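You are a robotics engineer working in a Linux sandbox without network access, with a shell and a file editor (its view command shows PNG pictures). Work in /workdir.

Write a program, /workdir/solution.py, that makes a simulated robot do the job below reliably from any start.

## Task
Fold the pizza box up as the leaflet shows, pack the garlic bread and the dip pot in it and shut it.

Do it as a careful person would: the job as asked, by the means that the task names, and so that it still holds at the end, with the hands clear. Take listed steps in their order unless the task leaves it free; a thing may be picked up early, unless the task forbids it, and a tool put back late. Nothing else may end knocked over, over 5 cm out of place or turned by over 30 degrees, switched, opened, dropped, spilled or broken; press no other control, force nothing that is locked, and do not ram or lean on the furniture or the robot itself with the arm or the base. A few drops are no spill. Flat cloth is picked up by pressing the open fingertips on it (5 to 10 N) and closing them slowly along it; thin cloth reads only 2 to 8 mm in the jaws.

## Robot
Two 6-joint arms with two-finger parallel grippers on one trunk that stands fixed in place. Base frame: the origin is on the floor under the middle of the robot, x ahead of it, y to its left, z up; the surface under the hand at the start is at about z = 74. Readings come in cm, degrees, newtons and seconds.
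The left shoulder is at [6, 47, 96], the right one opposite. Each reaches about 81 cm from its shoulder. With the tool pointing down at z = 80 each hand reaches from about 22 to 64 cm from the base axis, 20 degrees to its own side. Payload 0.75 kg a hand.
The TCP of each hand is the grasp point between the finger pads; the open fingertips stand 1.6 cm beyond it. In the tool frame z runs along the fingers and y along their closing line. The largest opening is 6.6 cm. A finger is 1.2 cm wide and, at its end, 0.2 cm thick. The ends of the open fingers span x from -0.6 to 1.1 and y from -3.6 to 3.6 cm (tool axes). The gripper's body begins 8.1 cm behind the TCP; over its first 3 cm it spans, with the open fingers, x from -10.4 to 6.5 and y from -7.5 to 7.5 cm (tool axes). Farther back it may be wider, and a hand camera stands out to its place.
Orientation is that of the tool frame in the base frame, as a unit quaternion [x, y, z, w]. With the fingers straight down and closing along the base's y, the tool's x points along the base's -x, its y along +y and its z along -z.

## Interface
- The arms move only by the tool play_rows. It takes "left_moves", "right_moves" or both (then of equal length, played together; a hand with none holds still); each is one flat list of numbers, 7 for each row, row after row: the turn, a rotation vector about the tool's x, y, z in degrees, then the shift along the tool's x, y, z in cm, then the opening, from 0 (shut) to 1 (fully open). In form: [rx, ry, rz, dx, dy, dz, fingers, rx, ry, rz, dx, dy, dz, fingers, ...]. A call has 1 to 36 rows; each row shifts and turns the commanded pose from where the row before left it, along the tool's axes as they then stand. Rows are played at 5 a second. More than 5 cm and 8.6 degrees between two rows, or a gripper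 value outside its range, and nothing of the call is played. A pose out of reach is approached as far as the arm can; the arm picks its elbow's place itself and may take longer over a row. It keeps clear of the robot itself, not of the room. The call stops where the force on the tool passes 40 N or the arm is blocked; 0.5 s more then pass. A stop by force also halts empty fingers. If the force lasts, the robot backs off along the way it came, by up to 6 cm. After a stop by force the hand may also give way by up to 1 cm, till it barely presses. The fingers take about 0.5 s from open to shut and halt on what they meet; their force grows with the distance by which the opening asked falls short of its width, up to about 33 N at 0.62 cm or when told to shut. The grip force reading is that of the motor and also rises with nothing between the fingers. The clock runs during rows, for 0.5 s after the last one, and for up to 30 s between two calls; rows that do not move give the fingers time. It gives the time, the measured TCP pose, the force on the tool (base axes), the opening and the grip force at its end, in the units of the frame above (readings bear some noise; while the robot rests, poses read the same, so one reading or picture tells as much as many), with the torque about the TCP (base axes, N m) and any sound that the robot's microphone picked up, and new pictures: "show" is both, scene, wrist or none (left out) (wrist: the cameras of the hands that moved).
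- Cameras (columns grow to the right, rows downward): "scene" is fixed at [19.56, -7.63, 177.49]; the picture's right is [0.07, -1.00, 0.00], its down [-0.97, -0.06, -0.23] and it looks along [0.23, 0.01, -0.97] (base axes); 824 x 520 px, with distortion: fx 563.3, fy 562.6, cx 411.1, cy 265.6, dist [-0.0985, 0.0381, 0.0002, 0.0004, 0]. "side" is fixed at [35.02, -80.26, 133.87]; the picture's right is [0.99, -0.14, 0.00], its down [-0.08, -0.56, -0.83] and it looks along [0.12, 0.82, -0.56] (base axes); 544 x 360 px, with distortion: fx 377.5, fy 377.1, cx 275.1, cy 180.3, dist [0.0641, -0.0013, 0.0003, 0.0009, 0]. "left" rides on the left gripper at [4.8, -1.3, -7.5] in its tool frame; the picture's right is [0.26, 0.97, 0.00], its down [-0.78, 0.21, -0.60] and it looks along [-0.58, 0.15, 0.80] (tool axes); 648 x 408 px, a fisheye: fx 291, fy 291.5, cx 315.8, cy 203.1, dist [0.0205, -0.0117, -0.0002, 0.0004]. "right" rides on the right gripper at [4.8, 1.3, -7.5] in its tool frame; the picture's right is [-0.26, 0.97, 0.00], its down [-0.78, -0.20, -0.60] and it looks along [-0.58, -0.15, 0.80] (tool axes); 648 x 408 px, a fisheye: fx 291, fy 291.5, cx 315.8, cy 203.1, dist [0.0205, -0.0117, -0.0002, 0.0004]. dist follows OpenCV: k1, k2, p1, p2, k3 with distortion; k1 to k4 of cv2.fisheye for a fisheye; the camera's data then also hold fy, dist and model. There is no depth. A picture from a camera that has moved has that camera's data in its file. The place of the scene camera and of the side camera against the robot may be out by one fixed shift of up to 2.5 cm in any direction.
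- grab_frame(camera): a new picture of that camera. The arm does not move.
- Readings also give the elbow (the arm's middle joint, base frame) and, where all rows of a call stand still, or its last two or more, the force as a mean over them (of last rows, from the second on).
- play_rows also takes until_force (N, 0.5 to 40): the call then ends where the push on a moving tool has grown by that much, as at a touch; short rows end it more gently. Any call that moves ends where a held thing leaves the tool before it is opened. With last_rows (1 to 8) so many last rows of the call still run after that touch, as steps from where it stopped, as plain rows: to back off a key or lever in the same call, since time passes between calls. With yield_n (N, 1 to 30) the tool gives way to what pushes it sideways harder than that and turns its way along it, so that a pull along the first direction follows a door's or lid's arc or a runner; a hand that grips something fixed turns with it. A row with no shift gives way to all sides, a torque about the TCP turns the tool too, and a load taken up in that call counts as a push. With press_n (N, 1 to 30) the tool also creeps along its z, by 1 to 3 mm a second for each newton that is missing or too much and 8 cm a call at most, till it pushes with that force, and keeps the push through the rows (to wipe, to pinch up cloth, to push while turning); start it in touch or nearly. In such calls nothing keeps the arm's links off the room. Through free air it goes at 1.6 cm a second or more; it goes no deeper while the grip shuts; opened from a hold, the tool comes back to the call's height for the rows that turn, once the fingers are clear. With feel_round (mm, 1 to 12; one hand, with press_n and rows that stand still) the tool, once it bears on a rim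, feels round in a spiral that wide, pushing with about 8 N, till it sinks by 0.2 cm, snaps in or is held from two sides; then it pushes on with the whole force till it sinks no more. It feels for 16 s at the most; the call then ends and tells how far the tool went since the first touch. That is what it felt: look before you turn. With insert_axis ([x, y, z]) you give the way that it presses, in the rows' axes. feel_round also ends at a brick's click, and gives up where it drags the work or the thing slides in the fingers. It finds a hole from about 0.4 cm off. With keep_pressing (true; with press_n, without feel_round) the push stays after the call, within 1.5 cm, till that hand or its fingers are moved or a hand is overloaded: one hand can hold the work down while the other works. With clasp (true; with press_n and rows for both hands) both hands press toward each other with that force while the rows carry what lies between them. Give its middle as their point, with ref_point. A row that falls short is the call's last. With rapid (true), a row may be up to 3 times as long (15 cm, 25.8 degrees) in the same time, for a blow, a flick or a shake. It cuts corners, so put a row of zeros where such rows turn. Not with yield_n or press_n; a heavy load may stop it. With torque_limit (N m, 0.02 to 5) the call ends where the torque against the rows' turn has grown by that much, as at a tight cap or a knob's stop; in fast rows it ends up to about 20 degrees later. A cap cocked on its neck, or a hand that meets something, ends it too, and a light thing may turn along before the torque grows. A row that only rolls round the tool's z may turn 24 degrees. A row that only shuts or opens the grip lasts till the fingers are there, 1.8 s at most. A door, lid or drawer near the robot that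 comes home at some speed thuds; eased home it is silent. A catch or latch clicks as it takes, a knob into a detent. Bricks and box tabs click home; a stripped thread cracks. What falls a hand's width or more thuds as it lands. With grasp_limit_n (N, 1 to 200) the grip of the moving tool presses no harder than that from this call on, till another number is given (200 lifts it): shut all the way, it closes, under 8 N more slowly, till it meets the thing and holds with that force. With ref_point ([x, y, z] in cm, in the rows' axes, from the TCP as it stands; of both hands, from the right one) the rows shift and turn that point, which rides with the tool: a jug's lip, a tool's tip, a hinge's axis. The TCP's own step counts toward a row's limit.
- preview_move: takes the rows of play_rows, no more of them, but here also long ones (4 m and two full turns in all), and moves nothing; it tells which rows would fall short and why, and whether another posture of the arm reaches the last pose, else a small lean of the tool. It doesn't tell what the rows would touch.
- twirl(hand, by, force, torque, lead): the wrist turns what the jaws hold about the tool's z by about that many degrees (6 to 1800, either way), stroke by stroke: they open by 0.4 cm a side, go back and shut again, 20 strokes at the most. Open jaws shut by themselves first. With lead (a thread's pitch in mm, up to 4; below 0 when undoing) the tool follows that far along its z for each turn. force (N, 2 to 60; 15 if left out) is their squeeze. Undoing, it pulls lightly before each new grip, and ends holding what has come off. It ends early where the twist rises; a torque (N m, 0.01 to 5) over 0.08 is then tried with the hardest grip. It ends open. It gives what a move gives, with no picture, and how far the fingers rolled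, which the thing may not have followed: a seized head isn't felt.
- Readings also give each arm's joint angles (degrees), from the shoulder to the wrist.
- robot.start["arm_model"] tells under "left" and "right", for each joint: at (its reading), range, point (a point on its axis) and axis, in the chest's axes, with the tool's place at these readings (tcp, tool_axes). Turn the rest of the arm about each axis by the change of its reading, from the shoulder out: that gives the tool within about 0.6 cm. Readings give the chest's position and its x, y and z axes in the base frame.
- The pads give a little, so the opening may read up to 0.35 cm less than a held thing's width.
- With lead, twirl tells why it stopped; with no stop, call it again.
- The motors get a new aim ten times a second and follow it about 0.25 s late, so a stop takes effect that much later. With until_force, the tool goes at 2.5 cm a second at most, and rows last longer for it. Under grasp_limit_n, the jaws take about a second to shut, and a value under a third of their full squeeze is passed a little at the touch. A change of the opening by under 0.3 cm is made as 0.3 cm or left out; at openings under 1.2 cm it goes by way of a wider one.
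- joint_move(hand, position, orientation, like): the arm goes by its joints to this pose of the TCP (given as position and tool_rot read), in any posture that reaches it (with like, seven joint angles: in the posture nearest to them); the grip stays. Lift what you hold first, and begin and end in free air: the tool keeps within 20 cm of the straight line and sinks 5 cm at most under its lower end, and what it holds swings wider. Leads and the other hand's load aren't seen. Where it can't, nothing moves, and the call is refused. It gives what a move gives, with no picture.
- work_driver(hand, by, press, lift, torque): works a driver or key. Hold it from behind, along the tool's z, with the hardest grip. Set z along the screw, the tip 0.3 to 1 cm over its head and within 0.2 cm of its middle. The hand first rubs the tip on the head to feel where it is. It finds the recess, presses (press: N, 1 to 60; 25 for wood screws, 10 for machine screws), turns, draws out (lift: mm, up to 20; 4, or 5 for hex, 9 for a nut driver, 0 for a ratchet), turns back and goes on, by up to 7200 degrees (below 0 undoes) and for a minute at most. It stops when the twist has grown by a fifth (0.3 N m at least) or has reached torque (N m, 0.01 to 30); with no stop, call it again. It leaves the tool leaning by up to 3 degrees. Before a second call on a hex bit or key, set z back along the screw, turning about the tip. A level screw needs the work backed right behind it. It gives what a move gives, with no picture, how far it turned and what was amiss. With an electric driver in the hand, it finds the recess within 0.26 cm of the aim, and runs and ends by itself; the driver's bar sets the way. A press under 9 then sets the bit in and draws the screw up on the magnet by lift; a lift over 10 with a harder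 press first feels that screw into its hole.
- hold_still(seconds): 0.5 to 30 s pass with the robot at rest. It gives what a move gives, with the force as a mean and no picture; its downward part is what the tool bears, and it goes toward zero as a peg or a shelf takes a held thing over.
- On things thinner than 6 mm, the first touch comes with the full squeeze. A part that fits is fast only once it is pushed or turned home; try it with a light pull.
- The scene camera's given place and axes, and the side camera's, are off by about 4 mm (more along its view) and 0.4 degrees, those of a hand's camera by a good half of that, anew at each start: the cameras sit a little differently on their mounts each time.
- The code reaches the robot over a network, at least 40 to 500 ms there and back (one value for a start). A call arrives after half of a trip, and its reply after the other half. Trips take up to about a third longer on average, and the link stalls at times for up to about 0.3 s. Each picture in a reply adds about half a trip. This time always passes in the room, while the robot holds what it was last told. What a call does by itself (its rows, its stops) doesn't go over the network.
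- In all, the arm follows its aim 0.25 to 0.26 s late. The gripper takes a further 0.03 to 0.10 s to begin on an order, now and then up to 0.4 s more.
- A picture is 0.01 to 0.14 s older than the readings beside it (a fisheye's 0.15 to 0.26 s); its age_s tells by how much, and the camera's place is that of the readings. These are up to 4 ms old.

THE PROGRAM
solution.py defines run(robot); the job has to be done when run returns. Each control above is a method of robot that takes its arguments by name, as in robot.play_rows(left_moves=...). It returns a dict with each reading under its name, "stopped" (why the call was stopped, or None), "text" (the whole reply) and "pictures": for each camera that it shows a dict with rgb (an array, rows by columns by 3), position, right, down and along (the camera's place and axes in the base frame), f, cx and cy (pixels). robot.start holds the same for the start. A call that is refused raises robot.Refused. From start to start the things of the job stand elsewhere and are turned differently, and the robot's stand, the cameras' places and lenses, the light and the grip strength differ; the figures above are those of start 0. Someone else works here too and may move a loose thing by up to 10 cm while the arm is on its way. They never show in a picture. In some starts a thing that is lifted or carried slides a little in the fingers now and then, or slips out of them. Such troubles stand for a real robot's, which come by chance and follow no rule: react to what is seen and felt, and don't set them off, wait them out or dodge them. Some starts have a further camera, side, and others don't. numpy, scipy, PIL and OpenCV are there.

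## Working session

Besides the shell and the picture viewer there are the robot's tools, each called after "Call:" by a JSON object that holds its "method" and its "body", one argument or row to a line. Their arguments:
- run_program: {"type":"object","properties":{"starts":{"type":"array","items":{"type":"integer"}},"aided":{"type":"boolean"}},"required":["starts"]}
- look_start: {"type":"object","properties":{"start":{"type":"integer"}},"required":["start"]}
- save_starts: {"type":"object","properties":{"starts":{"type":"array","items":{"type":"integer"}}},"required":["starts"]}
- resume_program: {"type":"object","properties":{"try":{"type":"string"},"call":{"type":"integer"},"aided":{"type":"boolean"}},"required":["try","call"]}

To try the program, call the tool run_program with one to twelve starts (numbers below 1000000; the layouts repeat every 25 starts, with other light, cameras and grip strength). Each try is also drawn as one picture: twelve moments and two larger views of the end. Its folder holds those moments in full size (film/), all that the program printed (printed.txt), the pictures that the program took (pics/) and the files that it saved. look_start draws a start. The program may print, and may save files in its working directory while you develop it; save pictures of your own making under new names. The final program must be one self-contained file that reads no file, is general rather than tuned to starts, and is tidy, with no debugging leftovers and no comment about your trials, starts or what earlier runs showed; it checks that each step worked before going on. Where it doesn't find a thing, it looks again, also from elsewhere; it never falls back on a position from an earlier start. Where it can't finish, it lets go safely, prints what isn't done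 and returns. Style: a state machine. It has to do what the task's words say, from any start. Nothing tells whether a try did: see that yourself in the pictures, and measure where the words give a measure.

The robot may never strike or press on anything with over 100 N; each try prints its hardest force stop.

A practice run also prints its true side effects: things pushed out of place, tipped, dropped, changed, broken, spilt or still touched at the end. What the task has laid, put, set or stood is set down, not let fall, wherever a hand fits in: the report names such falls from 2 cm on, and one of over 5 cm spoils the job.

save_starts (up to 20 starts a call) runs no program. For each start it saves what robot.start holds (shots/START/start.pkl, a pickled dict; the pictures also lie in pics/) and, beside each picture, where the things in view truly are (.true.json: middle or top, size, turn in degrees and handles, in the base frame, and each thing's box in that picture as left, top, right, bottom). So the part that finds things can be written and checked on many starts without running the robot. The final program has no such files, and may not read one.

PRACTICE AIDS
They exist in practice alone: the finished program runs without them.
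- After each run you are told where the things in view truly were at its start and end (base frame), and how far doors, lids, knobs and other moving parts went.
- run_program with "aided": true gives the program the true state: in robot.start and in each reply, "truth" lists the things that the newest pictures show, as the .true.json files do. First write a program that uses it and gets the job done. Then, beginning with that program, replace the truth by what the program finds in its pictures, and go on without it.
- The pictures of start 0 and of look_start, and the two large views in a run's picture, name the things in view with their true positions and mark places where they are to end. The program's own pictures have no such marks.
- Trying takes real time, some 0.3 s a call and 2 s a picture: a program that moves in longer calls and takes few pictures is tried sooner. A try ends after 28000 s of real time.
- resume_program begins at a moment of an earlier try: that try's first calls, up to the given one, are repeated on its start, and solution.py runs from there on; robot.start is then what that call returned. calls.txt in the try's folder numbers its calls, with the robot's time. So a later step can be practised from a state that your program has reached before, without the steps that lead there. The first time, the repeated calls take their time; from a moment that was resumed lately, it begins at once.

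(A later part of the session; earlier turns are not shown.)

```bash
cd /workdir; ls; wc -l src/* dev/*; cat mk.sh
```

```text
__pycache__
common.py
dev
dry.py
fit9.pkl
ld.py
m1.png
mk.sh
o1.py
o10.py
o2.py
o3.py
o4.py
o5.py
o6.py
o7.py
o8.py
o9.py
off.py
offl.py
pics
runs
shots
sim
solution.py
src
start0
    71 src/a_geom.py
   276 src/b_arm.py
   237 src/c_see.py
    64 src/d_box.py
   147 src/f_act.py
    26 dev/a3.py
    37 dev/a4.py
    33 dev/a5.py
    11 dev/al.py
    26 dev/clear.py
     8 dev/e1.py
    19 dev/e2.py
    29 dev/e3.py
    23 dev/e4.py
    22 dev/e5.py
    17 dev/e6.py
    57 dev/f0.py
    66 dev/f1.py
    56 dev/fit0.py
    51 dev/g0.py
    60 dev/g1.py
    51 dev/g2.py
    45 dev/g3.py
    42 dev/g4.py
    40 dev/h0.py
    24 dev/h1.py
   124 dev/lib.py
    10 dev/r.py
    32 dev/t0.py
    56 dev/tools.py
    21 dev/x1.py
    21 dev/x10.py
    18 dev/x11.py
    11 dev/x12.py
    22 dev/x13.py
    17 dev/x14.py
    14 dev/x15.py
    12 dev/x16.py
    25 dev/x17.py
     8 dev/x18.py
    19 dev/x2.py
    21 dev/x3.py
    17 dev/x4.py
    27 dev/x5.py
    26 dev/x6.py
    14 dev/x7.py
    14 dev/x8.py
    22 dev/x9.py
    29 dev/y1.py
    22 dev/y2.py
    27 dev/y3.py
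    22 dev/y4.py
    24 dev/y5.py
    44 dev/y6.py
    50 dev/y7.py
    21 dev/y8.py
    30 dev/y9.py
  2358 total
#!/bin/bash
cd /workdir; cat src/[a-f]_*.py dev/tools.py dev/e4.py dev/t0.py "$@" > solution.py; python3 -m py_compile solution.py
```

```bash
cd /workdir; cat src/a_geom.py src/b_arm.py
```

```text
"""Folds the pizza box, packs the garlic bread and the dip pot in it and shuts it.

Lengths are in cm, angles in degrees, forces in N.
"""
import re

import cv2
import numpy as np
from scipy.ndimage import map_coordinates
from scipy.optimize import least_squares
from scipy.spatial.transform import Rotation

X, Y, Z = np.eye(3)
HANDS = ("left", "right")
TABLE = 74.0
OPENING = 6.6
TIP = np.array([0.36, 0.0, 1.69])    # middle of the fingers' ends, in tool axes
TIP_HALF_WIDTH = 0.52


class Failed(Exception):
    """A step could not be done."""


# ---------------------------------------------------------------- geometry

def unit(v):
    v = np.asarray(v, float)
    return v / np.linalg.norm(v)


def cross(a, b):
    return np.array([a[1] * b[2] - a[2] * b[1], a[2] * b[0] - a[0] * b[2], a[0] * b[1] - a[1] * b[0]])


def turn(vector):
    """Rotation matrix of a rotation vector."""
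    return cv2.Rodrigues(np.radians(np.asarray(vector, float)))[0]


def turn_vector(matrix):
    return np.degrees(Rotation.from_matrix(matrix).as_rotvec())


def sin(angle):
    return np.sin(np.radians(angle))


def cos(angle):
    return np.cos(np.radians(angle))


def tan(angle):
    return np.tan(np.radians(angle))


def tool_axes(z, x):
    """Tool orientation with the fingers along z and the hand camera towards x."""
    z = unit(z)
    x = unit(x - np.dot(x, z) * z)
    return np.stack([x, cross(z, x), z], 1)


def leaning(angle, way, x):
    """Fingers down, with the gripper's body leaning the given way."""
    return tool_axes(-Z - tan(angle) * unit(way), x)


DOWN = tool_axes(-Z, -X)


# ---------------------------------------------------------------- arms

JOINTS = [0, 1, 3, 4, 5, 6]                                   # the entries of a joint reading that move
STIFFNESS = np.radians([165.0, 180.0, 380.0, 42.0, 110.0, 20.0])   # N m per degree
FRICTION = np.array([0.15, 0.43, 0.40, 0.20, 0.30, 0.24])     # lag of an unloaded joint
FRICTION_PER_LOAD = np.array([0.0, 0.09, 0.0, 0.0, 0.0, 0.0])
SAG_PER_LOAD = np.array([0.0, -0.18, -0.11, -1.0, -0.4, 0.0])


class Kinematics:
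    def __init__(self, model, chest):
        self.zero = np.array(model["at"])[JOINTS]
        self.points = np.array(model["point"])[JOINTS] + chest
        self.axes = np.array([unit(model["axis"][j]) for j in JOINTS])
        self.limits = np.array(model["range"])[JOINTS]
        self.tcp = np.array(model["tcp"]) + chest
        self.tool = Rotation.from_matrix(np.array(model["tool_axes"]).T).as_matrix()
        self.upright = self.chain(np.zeros(6))

    def chain(self, q):
        """TCP, tool axes, and a point and the axis of each joint."""
        R, t, points, axes = np.eye(3), np.zeros(3), [], []
        for axis, point, change in zip(self.axes, self.points, q - self.zero):
            points.append(R @ point + t)
            axes.append(R @ axis)
            S = turn(axis * change)
            t, R = t + R @ (point - S @ point), R @ S
        return R @ self.tcp + t, R @ self.tool, np.array(points), np.array(axes)

    def pose(self, q):
        return self.chain(q)[:2]

    def posture(self, p, R):
        """Joint angles for a TCP pose with the elbow up and the wrist bent down, and the arm's stretch."""
        tcp, _, points, axes = self.upright
        upper, lower = points[2] - points[1], points[4] - points[2]
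        a, b = np.linalg.norm(upper), np.linalg.norm(lower)
        wrist = p - np.linalg.norm(tcp - points[4]) * R[:, 2] - points[1]
        stretch, crook = np.linalg.norm(wrist), np.arctan2(upper[0], upper[2])
        bend = np.arccos(np.clip((stretch ** 2 - a * a - b * b) / (2 * a * b), -1, 1))
        rise = np.arccos(wrist[2] / stretch) - np.arctan2(b * np.sin(bend), a + b * np.cos(bend))
        yaw, shoulder, elbow = np.degrees([np.arctan2(wrist[1], wrist[0]), rise - crook, bend + crook])
        S = (turn(Z * yaw) @ turn(Y * (shoulder + elbow))).T @ R
        hand = np.degrees([np.arctan2(S[1, 2], S[0, 2]), np.arccos(np.clip(S[2, 2], -1, 1)), np.arctan2(S[2, 1], -S[2, 0])])
        return np.r_[yaw, shoulder, elbow, hand] * np.sign(axes.sum(1)), stretch

    def solve(self, p, R):
        """Exact joint angles for a TCP pose, or None."""
        q, _ = self.posture(p, R)
        for _ in range(12):
            at, S, points, axes = self.chain(q)
            error = np.r_[p - at, 20 * np.radians(turn_vector(R @ S.T))]
            if np.linalg.norm(error) < 0.003:
                inside = np.all((q > self.limits[:, 0] + 1) & (q < self.limits[:, 1] - 1))
                return q if inside else None
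            J = np.c_[np.cross(axes, at - points), 20 * axes].T
            step = np.degrees(np.linalg.solve(J.T @ J + 0.05 * np.eye(6), J.T @ error))
            q = q + step * min(1.0, 15 / np.abs(step).max())
        return None

    def torques(self, q, force):
        """Joint torques of the arm's own weight, and those that give a force at the fingertips."""
        p, R, points, axes = self.chain(q)
        masses = (((points[1] + points[2]) / 2, 7.8, 2), ((points[2] + points[4]) / 2, 6.9, 3), (p - 11 * R[:, 2], 8.8, 6))
        weight = np.zeros(6)
        for place, newtons, carried in masses:
            weight[:carried] -= newtons * np.cross(axes, place - points)[:carried, 2] / 100
        return weight, np.cross(axes, p + R @ TIP - points) @ force / 100


class Pose:
    """A goal of a hand: where the middle of the fingertips is, the tool axes, the opening and the push."""

    def __init__(self, tip, R, width, force=(0, 0, 0)):
        self.tip, self.R, self.width, self.force = np.asarray(tip, float), R, width, np.asarray(force, float)

    def but(self, by=(0, 0, 0), **changes):
        fields = dict(tip=self.tip + by, R=self.R, width=self.width, force=self.force)
        return Pose(**{**fields, **changes})

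    def towards(self, other, t):
        R = self.R @ turn(t * turn_vector(self.R.T @ other.R))
        return Pose(self.tip + t * (other.tip - self.tip), R, self.width + t * (other.width - self.width),
                    self.force + t * (other.force - self.force))


class Arm:
    """One arm: takes true fingertip poses and makes up for joint offsets, sag and friction."""

    def __init__(self, name, start):
        self.name = name
        self.side = 1 if name == "left" else -1
        self.kin = Kinematics(start["arm_model"][name], np.array(start["chest position"]))
        self.offset = np.zeros(6)        # true joint angles less their readings
        self.trim = np.zeros((2, 6))     # learnt extra lag, running backwards and forwards
        self.way = np.ones(6)
        self.read(start)
        self.rest()

    def read(self, reply):
        self.q = np.array(reply[self.name + "_joint angles"])[JOINTS]
        self.width = reply[self.name + "_gripper_width"]
        self.reading = (np.array(reply[self.name + "_position"]),
                        Rotation.from_quat(reply[self.name + "_tool_rot"]).as_matrix())

    def rest(self):
        """Take the present place as goal and command."""
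        self.command, self.aim, self.sent, self.goal = self.reading, self.q, self.q, self.now()

    def now(self):
        p, R = self.kin.pose(self.q + self.offset)
        return Pose(p + R @ TIP, R, self.width)

    def posture(self, pose):
        return self.kin.posture(pose.tip - pose.R @ TIP, pose.R)

    def joints_for(self, pose):
        q = self.kin.solve(pose.tip - pose.R @ TIP, pose.R)
        return None if q is None else q - self.offset

    def across(self, start, end):
        """Waypoints on a straight line, with the tool turning the way its joints allow."""
        first, last = self.posture(start)[0], self.posture(end)[0]
        n = 1 + int(np.abs(last - first).max() / 30)
        return [start.towards(end, i / n).but(R=self.kin.pose(first + i / n * (last - first))[1]) for i in range(1, n)] + [end]

    def lag(self, q, way, force):
        """How far the command must lead the joints."""
        weight, push = self.kin.torques(q, force)
        friction = (FRICTION + FRICTION_PER_LOAD * np.abs(weight)) * way + (self.trim[1] - self.trim[0]) * way / 2
        return friction + SAG_PER_LOAD * weight + self.trim.mean(0) + push / STIFFNESS

    def strained(self, q, force):
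        """Joint angles with the little that a push moves them on."""
        return q + 0.25 * self.kin.torques(q, force)[1] / STIFFNESS

    def path(self, waypoints, step, swing):
        poses, last = [], self.goal
        for goal in waypoints:
            size = max(np.linalg.norm(goal.tip - last.tip) / step, np.linalg.norm(turn_vector(last.R.T @ goal.R)) / swing)
            n = max(1, int(np.ceil(size - 1e-6)))
            poses += [last.towards(goal, (i + 1) / n) for i in range(n)]
            last = goal
        return poses

    def plan(self, poses):
        """For each pose: itself, its joint angles, the joints' directions and the angles to ask for."""
        rows, q, way, turned_at = [], self.aim, self.way, self.strained(self.aim, self.goal.force)
        for pose in poses:
            before, q = q, self.joints_for(pose)
            if q is None or np.abs(q - before).max() > 60:
                raise Failed(f"the {self.name} hand does not reach {np.round(pose.tip, 1)}")
            at = self.strained(q, pose.force)
            way = np.where((at - turned_at) * way < -0.08, -way, way)
            turned_at = np.where((at - turned_at) * way > 0, at, turned_at)
            rows.append((pose, q, way, q + self.lag(q, way, pose.force)))
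        return rows

    def learn(self, before):
        """After a move through free air: note how far each joint that moved has lagged."""
        moved = (self.q - before) * self.way > 0.25
        surprise = np.clip(self.sent - self.q - self.lag(self.aim, self.way, np.zeros(3)), -0.8, 0.8)
        gain = np.array([0.5, 0.8, 0.7, 0.4, 0.4, 0.4])
        for row, sign in enumerate((-1, 1)):
            self.trim[row] += moved * gain * surprise * np.where(self.way == sign, 1.0, 0.3)


class Rig:
    """Both arms and the cameras."""

    def __init__(self, robot):
        self.robot = robot
        self.arms = {name: Arm(name, robot.start) for name in HANDS}
        self.cameras = list(robot.start["pictures"])
        self.heard = ""

    def take(self, reply):
        for arm in self.arms.values():
            arm.read(reply)
        self.heard += reply["text"]
        return reply

    def jump(self, arm, pose):
        """Go by the joints; this also tells the exact commanded pose."""
        p = pose.tip - pose.R @ TIP
        self.take(self.robot.joint_move(hand=arm.name, position=p.tolist(),
                                        orientation=Rotation.from_matrix(pose.R).as_quat().tolist()))
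        arm.rest()
        arm.command, arm.goal.width = (p, pose.R), arm.width

    def move(self, paths, step=3.5, swing=7.5, free=False, carrying=False, **options):
        """Play the waypoints of one or both arms together. False if the robot stopped on the way."""
        plans = {arm: arm.plan(arm.path(way, step, swing)) for arm, way in paths.items()}
        return self.play(plans, free, options, carrying)

    @staticmethod
    def rows(plans):
        """The plans as rows within the robot's limits; each with its step of the plan and the commanded pose."""
        rows, commands = [], {arm: arm.command for arm in plans}
        for i in range(max(len(plan) for plan in plans.values())):
            steps = {arm: plan[min(i, len(plan) - 1)] for arm, plan in plans.items()}
            ends = {arm: arm.kin.pose(step[3]) for arm, step in steps.items()}
            shifts = {arm: ends[arm][0] - commands[arm][0] for arm in plans}
            turns = {arm: turn_vector(commands[arm][1].T @ ends[arm][1]) for arm in plans}
            parts = 1 + int(max(max(np.linalg.norm(shifts[a]) / 4.9, np.linalg.norm(turns[a]) / 8.5) for a in plans))
            for _ in range(parts):
                row = {}
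                for arm, step in steps.items():
                    p, R = commands[arm]
                    opening = min(1.0, max(0.0, step[0].width / OPENING))
                    commands[arm] = (p + shifts[arm] / parts, R @ turn(turns[arm] / parts))
                    row[arm] = ([*(turns[arm] / parts), *(R.T @ shifts[arm] / parts), opening], step, commands[arm])
                rows.append(row)
        return rows

    def play(self, plans, free, options, carrying=False):
        """Card that slips in the jaws stops the robot too; unless something is carried, the move then goes on."""
        before, rows = {arm: arm.q for arm in plans}, self.rows(plans)
        while rows:
            chunk = rows[:36]
            moves = {arm.name + "_moves": [float(v) for row in chunk for v in row[arm][0]] for arm in chunk[0]}
            reply = self.take(self.robot.play_rows(**moves, **options))
            if "out of reach" in reply["text"]:
                self.relax()
                raise Failed("a pose is out of reach")
            stop = reply["stopped"] and re.search(r"row (\d+)", reply["stopped"])
            done = min(int(stop.group(1)), len(chunk)) if stop else len(chunk)
            for arm, (_, step, command) in chunk[done - 1].items():
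                (arm.goal, arm.aim, arm.way, arm.sent), arm.command = step, command
            rows = rows[done:]
            if reply["stopped"]:
                if carrying or "left the tool" not in reply["stopped"]:
                    self.relax()
                    return False
                for arm in self.arms.values():
                    arm.command = arm.reading
                rows = self.rows({arm: [(arm.goal, arm.aim, arm.way, arm.sent)] + [row[arm][1] for row in rows if arm in row]
                                  for arm in self.arms.values()})
        if free:
            for arm in plans:
                arm.learn(before[arm])
        return True

    def relax(self):
        """After a stop both arms are commanded to where they are."""
        for arm in self.arms.values():
            width = arm.goal.width
            arm.rest()
            arm.goal.width = width

    def settle(self, *arms, within=0.12):
        """In free air: correct what is left of the error."""
        for _ in range(3):
            plans = {}
            for arm in arms:
                if np.linalg.norm(arm.now().tip - arm.goal.tip) > within:
                    error = arm.aim - arm.q
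                    way = np.where(np.abs(error) > 0.11, np.sign(error), arm.way)
                    sent = np.where(way == arm.way, arm.sent + error * (error * way > 0.06), arm.aim + arm.lag(arm.aim, way, np.zeros(3)))
                    plans[arm] = [(arm.goal, arm.aim, way, sent)]
            if not plans:
                break
            self.play(plans, True, {})

    def press(self, arm, force):
        """Push from where the tool touches. Friction is only partly made up for: it counts toward the force stop."""
        way = 0.6 * np.sign(arm.kin.torques(arm.q, force)[1])
        goal = arm.now().but(force=force, width=arm.goal.width)
        rows = [(goal, arm.q, np.sign(way), arm.q + arm.lag(arm.q, way * k, force * k)) for k in (0.6, 1.0)]
        return self.play({arm: rows}, False, {})

    def picture(self, camera):
        picture = self.robot.grab_frame(camera=camera)["pictures"][camera]
        return View(camera, picture, self.arms.get(camera))
```

```bash
cd /workdir; cat src/c_see.py src/d_box.py
```

```text
# ---------------------------------------------------------------- cameras

class Camera:
    def __init__(self, data, position, axes):
        self.data, self.position, self.axes = data, position, axes

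    def moved(self, shift, rotation):
        return Camera(self.data, self.position + shift, turn(rotation) @ self.axes)

    def project(self, points):
        """Pixels of points; those behind the camera land far outside the picture."""
        local = (points - self.position) @ self.axes
        x, y, z = local[..., 0], local[..., 1], local[..., 2]
        k = self.data["dist"]
        if self.data["model"] == "fisheye":
            r = np.hypot(x, y) + 1e-9
            t = np.minimum(np.arctan2(r, z), 1.6)
            s = t * t
            scale = t * (1 + s * (k[0] + s * (k[1] + s * (k[2] + s * k[3])))) / r
            a, b = x * scale, y * scale
        else:
            x, y = np.clip(x / np.maximum(z, 1e-3), -1.4, 1.4), np.clip(y / np.maximum(z, 1e-3), -1.4, 1.4)
            s = x * x + y * y
            scale = 1 + s * (k[0] + s * (k[1] + s * k[4]))
            a = x * scale + 2 * k[2] * x * y + k[3] * (s + 2 * x * x)
            b = y * scale + k[2] * (s + 2 * y * y) + 2 * k[3] * x * y
        return np.stack([self.data["f"] * a + self.data["cx"], self.data["fy"] * b + self.data["cy"]], -1)

    def normals(self, points, tangents, outwards):
        """Pixels of points on edges, and the edges' outward normals in the picture."""
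        at = self.project(points)
        t = self.project(points + 0.05 * tangents) - at
        n = np.c_[t[:, 1], -t[:, 0]] / (np.linalg.norm(t, axis=1)[:, None] + 1e-9)
        return at, n * np.where(((self.project(points + 0.05 * outwards) - at) * n).sum(1) < 0, -1, 1)[:, None]


def sample(image, pixels, outside=0.0):
    return map_coordinates(image, [pixels[..., 1], pixels[..., 0]], order=1, cval=outside)


def peaks(response, offsets):
    """Place and height of the highest point of each row, and whether it lies inside the row."""
    i, j = np.arange(len(response)), response.argmax(1)
    k = np.clip(j, 1, response.shape[1] - 2)
    a, b, c = response[i, k - 1], response[i, k], response[i, k + 1]
    fine = np.clip(0.5 * (a - c) / (a - 2 * b + c - 1e-9), -0.5, 0.5)
    return offsets[k] + fine * (offsets[1] - offsets[0]), b, j == k


class View:
    """A picture with the pose that the robot gives for it."""

    def __init__(self, name, picture, arm):
        self.name, self.arm, self.rgb = name, arm, picture["rgb"]
        data = {key: picture[key] for key in ("f", "fy", "cx", "cy", "dist", "model")}
        axes = np.stack([picture["right"], picture["down"], picture["along"]], 1)
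        self.given = Camera(data, np.array(picture["position"], float), Rotation.from_matrix(axes).as_matrix())
        if arm:
            self.q, self.width = arm.q, arm.width
            p, R = arm.kin.pose(arm.q)
            self.mount = Camera(data, (self.given.position - p) @ R, R.T @ self.given.axes)
        self.smooth = cv2.GaussianBlur(self.rgb.astype(np.float32), (0, 0), 0.8)
        self.balance(np.ones(3))

    def balance(self, grey):
        """Brightness and brownness of each pixel, given the colour of something grey."""
        self.colour = self.smooth * (grey.mean() / grey).astype(np.float32)
        self.light = self.colour.sum(2)
        self.brown = (self.colour[..., 0] - self.colour[..., 2]) / (self.light + 20)

    def camera(self, error):
        """The true camera; error is its shift and turn, followed for a hand camera by the joint offsets."""
        if not self.arm:
            return self.given.moved(error[:3], error[3:6])
        p, R = self.arm.kin.pose(self.q + error[6:])
        mount = self.mount.moved(error[:3], error[3:6])
        return Camera(mount.data, p + R @ mount.position, R @ mount.axes)

    def table_colour(self, camera, centre):
        """Median colour of the bare table round a place."""
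        x, y = np.meshgrid(np.arange(-10, 22, 1.0), np.arange(-45, 45, 1.0))
        pixels = camera.project(np.stack([centre[0] + x, centre[1] + y, np.full(x.shape, TABLE)], -1).reshape(-1, 3))
        colours = np.stack([sample(self.smooth[..., c], pixels) for c in range(3)], 1)
        light = colours.sum(1)
        if np.count_nonzero(light > 30) < 100:
            return None
        colours = colours[light > 0.55 * np.percentile(light[light > 30], 80)]
        warmth = (colours[:, 0] - colours[:, 2]) / colours.sum(1)
        return np.median(colours[warmth < np.percentile(warmth, 10) + 0.04], 0)


# ---------------------------------------------------------------- the flat blank and calibration

CARD = 0.3
HALF_OUTLINE = [(0, -19.97), (3.3, -19.97), (3.4, -20.27), (6.9, -20.27), (7.0, -19.97), (8.65, -19.97), (8.8, -15.3),
                (9.4, -15.35), (13.0, -15.35), (13.85, -13.5), (14.04, -9.3), (14.04, 9.3), (13.85, 13.1), (13.0, 14.95),
                (9.4, 14.95), (9.0, 15.2), (10.9, 16.3), (12.84, 19.7), (12.84, 30.65), (8.8, 32.25), (8.75, 32.87),
                (8.14, 32.87), (7.24, 37.02), (0, 37.02)]
OUTLINE = np.array(HALF_OUTLINE + [(-u, v) for u, v in HALF_OUTLINE[::-1]], float)


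def edge_points(polygon, spacing):
    """Points along the longer edges of an anticlockwise polygon, with their outward normals."""
    points, normals = [], []
    for a, b in zip(polygon, np.roll(polygon, -1, 0)):
        length = np.linalg.norm(b - a)
        if length > 1.5:
            d = (b - a) / length
            for s in np.arange(0.4, length - 0.39, spacing):
                points.append([*(a + s * d), 0])
                normals.append([d[1], -d[0], 0])
    return np.array(points), np.array(normals)


OUTLINE_POINTS, OUTLINE_NORMALS = edge_points(OUTLINE, 0.6)


def on_table(place, points):
    """Points of the blank in the base frame; place is its x, y and turn."""
    return points @ turn(Z * place[2]).T + [place[0], place[1], TABLE]


def table_map(view, camera, layer, cell, height=TABLE + CARD):
    """A layer of a picture laid on the table top. Rows run along x from 0, columns along y from -80."""
    x, y = np.meshgrid(np.arange(0, 90, cell), np.arange(-80, 80, cell), indexing="ij")
    pixels = camera.project(np.stack([x, y, np.full(x.shape, height)], -1)).astype(np.float32)
    return cv2.remap(layer, pixels[..., 0], pixels[..., 1], cv2.INTER_LINEAR)


def match_blank(view, camera, turns, near=None):
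    """Where the blank's shape fits the brown of a picture best: its place and the fit."""
    cell, half = 0.5, 84
    lit = view.light > 0.4 * np.percentile(view.light, 75)
    evidence = table_map(view, camera, (np.clip((view.brown - 0.1) / 0.06, -1, 1) * lit).astype(np.float32), cell)
    evidence = np.pad(evidence, half)
    if near is not None:
        i, j = int(near[0] / cell), int((near[1] + 80) / cell)
        corner = np.maximum([i - 10, j - 10], 0)
        evidence = evidence[corner[0]:i + 11 + 2 * half, corner[1]:j + 11 + 2 * half]
    else:
        corner = np.zeros(2)
    best = (-np.inf, None)
    for angle in turns:
        shape = np.zeros((2 * half + 1, 2 * half + 1), np.uint8)
        corners = OUTLINE @ turn(Z * angle)[:2, :2].T / cell + half
        cv2.fillPoly(shape, [np.round(corners[:, ::-1] * 16).astype(np.int32)], 1, shift=4)
        pattern = 2.0 * shape.astype(np.float32) - cv2.dilate(shape, np.ones((11, 11), np.uint8))
        _, score, _, (j, i) = cv2.minMaxLoc(cv2.matchTemplate(evidence, pattern, cv2.TM_CCORR))
        if score / np.abs(pattern).sum() > best[0]:
            best = (score / np.abs(pattern).sum(), np.array([(i + corner[0]) * cell, (j + corner[1]) * cell - 80, angle]))
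    return best[1], best[0]


def outline_edges(view, camera, place, reach):
    """Points of the blank's outline, with the pixels and normals of the edges found near them."""
    points, outwards = on_table(place, OUTLINE_POINTS), OUTLINE_NORMALS @ turn(Z * place[2]).T
    lift = np.outer(((camera.position - points) * outwards).sum(1) < 0, Z) * CARD
    at, n = camera.normals(points + lift, np.cross(Z, outwards), outwards)
    offsets = np.arange(-reach - 4, reach + 4.01, 0.5)
    line = at[:, None] + offsets[None, :, None] * n[:, None]
    brown, light = sample(view.brown, line), sample(view.light, line)
    response = brown[:, 5:-11] - brown[:, 11:-5]
    response[(light[:, 16:] < 0.55 * light[:, :-16]) | (brown[:, :-16] < 0.09)] = 0
    offset, height, inside = peaks(response, offsets[8:-8])
    good = inside & (height > 0.05)
    return (OUTLINE_POINTS + lift)[good], (at + offset[:, None] * n)[good], n[good]


def edge_misfit(camera, points, pixels, normals):
    return ((camera.project(points) - pixels) * normals).sum(1)


def finger_outline(width):
    """Points, tangents and outward directions of the edges near the fingertips, in tool axes."""
    rows = []
    for s in (1, -1):
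        for t in np.linspace(0.3, 2.0, 6):
            rows.append(([0.1 + 0.3 * t, s * width / 2, TIP[2]], X, Z))
            rows.append(([-0.16 - 0.2 * t, s * width / 2, 1.6 - t], [-0.2, 0, -1], -X))
            rows.append(([0.88 + 0.21 * t, s * (width / 2 + 0.15 + 0.41 * t), 1.6 - t], [0.21, s * 0.41, -1], X))
    return [np.array(column, float) for column in zip(*rows)]


def finger_edges(view, error, reach):
    points, tangents, outwards = finger_outline(view.width)
    at, n = view.mount.moved(error[:3], error[3:6]).normals(points, tangents, outwards)
    offsets = np.arange(-reach - 1, reach + 1.01, 0.25)
    light = sample(view.light, at[:, None] + offsets[None, :, None] * n[:, None])
    offset, height, good = peaks(light[:, 8:] - light[:, :-8], offsets[4:-4])
    good &= height > 25
    return points[good], (at + offset[:, None] * n)[good], n[good]


def align_view(view, camera, place):
    """The outline's edges in one view, found by shifting and turning that view's camera alone."""
    seen, _ = match_blank(view, camera, place[2] + np.arange(-9, 9.1, 1.5), near=place)
    x = np.zeros(6)
    for reach in (16, 10, 6, 3):
        points, pixels, normals = outline_edges(view, camera.moved(x[:3], x[3:]), seen, reach)
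        world = on_table(seen, points)
        x = least_squares(lambda x: np.r_[edge_misfit(camera.moved(x[:3], x[3:]), world, pixels, normals), x[:3], x[3:] / 3],
                          x, loss="cauchy", f_scale=max(0.7, reach / 6), max_nfev=15).x
    return points, pixels, normals


SPREAD = {"hand": np.r_[[0.25] * 3, [0.25] * 3, 0.6, 0.4, 0.4, 1.5, 0.8, 3.0], "fixed": np.r_[[1.5] * 3, [0.4] * 3]}


def calibrate(views, place):
    """Find the blank's place and each camera's errors together, from views of the flat blank.

    Returns the place, the errors by camera and the share of the edges that fit."""
    spread = {v.name: SPREAD["hand" if v.arm else "fixed"] for v in views}
    ends = np.cumsum([3] + [len(s) for s in spread.values()])
    slots = {name: slice(a, b) for name, a, b in zip(spread, ends, ends[1:])}
    x = np.r_[place, np.zeros(ends[-1] - 3)]
    for reach in (None, 6, 3, 3):
        if reach:
            edges = [outline_edges(v, v.camera(x[slots[v.name]]), x[:3], reach) for v in views]
        else:
            edges = [align_view(v, v.camera(x[slots[v.name]]), place) for v in views]
        fingers = [(v, finger_edges(v, x[slots[v.name]], reach or 14)) for v in views if v.arm and v.width > 6]

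        def misfit(x):
            parts = [edge_misfit(v.camera(x[slots[v.name]]), on_table(x[:3], e[0]), *e[1:]) for v, e in zip(views, edges)]
            parts += [edge_misfit(v.mount.moved(*x[slots[v.name]][:6].reshape(2, 3)), *e) for v, e in fingers]
            return np.concatenate(parts)

        def cost(x):
            e, scale = misfit(x), 1.0 if reach else 3.0
            soft = np.sign(e) * scale * np.sqrt(np.log1p((e / scale) ** 2))
            return np.r_[soft / 3, x[3:] / np.concatenate(list(spread.values()))]

        x = least_squares(cost, x, max_nfev=12).x
    return x[:3], {name: x[slot] for name, slot in slots.items()}, np.mean(np.abs(misfit(x)) < 1.2)


# ---------------------------------------------------------------- the box

def both(half):
    return half + [(-u, v) for u, v in half[::-1]]


# Panel: its parent, a point of its crease, the way from the crease to its free edge, and its outline.
# All lie in the flat blank: u runs across it, away from the robot, and v from the base towards the lid.
PANELS = {
    "base": (None, None, None, both([(9.17, -9.65), (9.17, 9.65)])),
    "front": ("base", (0, -9.65), (0, -1), both([(9.17, -14.55), (9.17, -9.65)])),
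    "top": ("front", (0, -14.55), (0, -1), both([(8.8, -15.24), (8.8, -14.55)])),
    "inner": ("top", (0, -15.24), (0, -1), both([(8.65, -19.97), (8.8, -15.24)])),
    "back": ("base", (0, 9.65), (0, 1), both([(9.17, 9.65), (9.17, 14.55)])),
    "lid": ("back", (0, 14.55), (0, 1), both([(8.75, 14.55), (8.75, 32.87)])),
    "flap": ("lid", (0, 32.87), (0, 1), both([(8.14, 32.87), (7.24, 37.02)])),
}
SIDES = {"near": -1, "far": 1}
for _name, _s in SIDES.items():
    for _part, _parent, _crease, _way, _outline in (
            ("side", "base", (9.17, 0), (1, 0), [(9.17, -9.32), (14.04, -9.32), (14.04, 9.32), (9.17, 9.32)]),
            ("front ear", _name + " side", (11.7, -9.32), (0, -1),
             [(9.4, -15.35), (13.0, -15.35), (13.85, -13.5), (14.04, -9.32), (9.4, -9.32)]),
            ("back ear", _name + " side", (11.7, 9.32), (0, 1),
             [(9.4, 9.32), (14.04, 9.32), (13.85, 13.1), (13.0, 14.95), (9.4, 14.95)]),
            ("wing", "lid", (8.7, 24), (1, 0), [(8.7, 15.1), (10.9, 16.3), (12.84, 19.7), (12.84, 30.65), (8.7, 32.25)])):
        PANELS[f"{_name} {_part}"] = (_parent, (_s * _crease[0], _crease[1]), (_s * _way[0], _way[1]),
                                      [(_s * u, v) for u, v in _outline[::_s]])
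CREASES = [name for name in PANELS if name != "base"]


class Box:
    """Where the box lies and how far each crease is folded."""

    def __init__(self, place, angles=None):
        self.place = np.array(place, float)
        self.angles = {name: 0.0 for name in CREASES} | (angles or {})
        self.origin = np.array([place[0], place[1], TABLE])
        self.V = turn(Z * place[2]) @ Y
        self.U = cross(self.V, Z) * np.sign(self.V[1])
        self.axes = np.stack([self.U, self.V, Z], 1)
        self.frames = {"base": (self.axes, self.origin + CARD / 2 * Z)}

    def but(self, **angles):
        return Box(self.place, self.angles | {name.replace("_", " "): a for name, a in angles.items()})

    def at(self, u, v, height=0.0):
        return self.origin + self.axes @ [u, v, height]

    def local(self, points):
        return (points - self.origin) @ self.axes

    def frame(self, panel):
        """Axes and origin that carry a panel's flat coordinates to where it is now."""
        if panel not in self.frames:
            parent, crease, way, _ = PANELS[panel]
            R, t = self.frame(parent)
            S, p = turn(cross([*way, 0], Z) * self.angles[panel]), np.array([*crease, 0])
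            self.frames[panel] = (R @ S, t + R @ (p - S @ p))
        return self.frames[panel]

    def on(self, panel, points):
        R, t = self.frame(panel)
        return np.asarray(points, float) @ R.T + t
```

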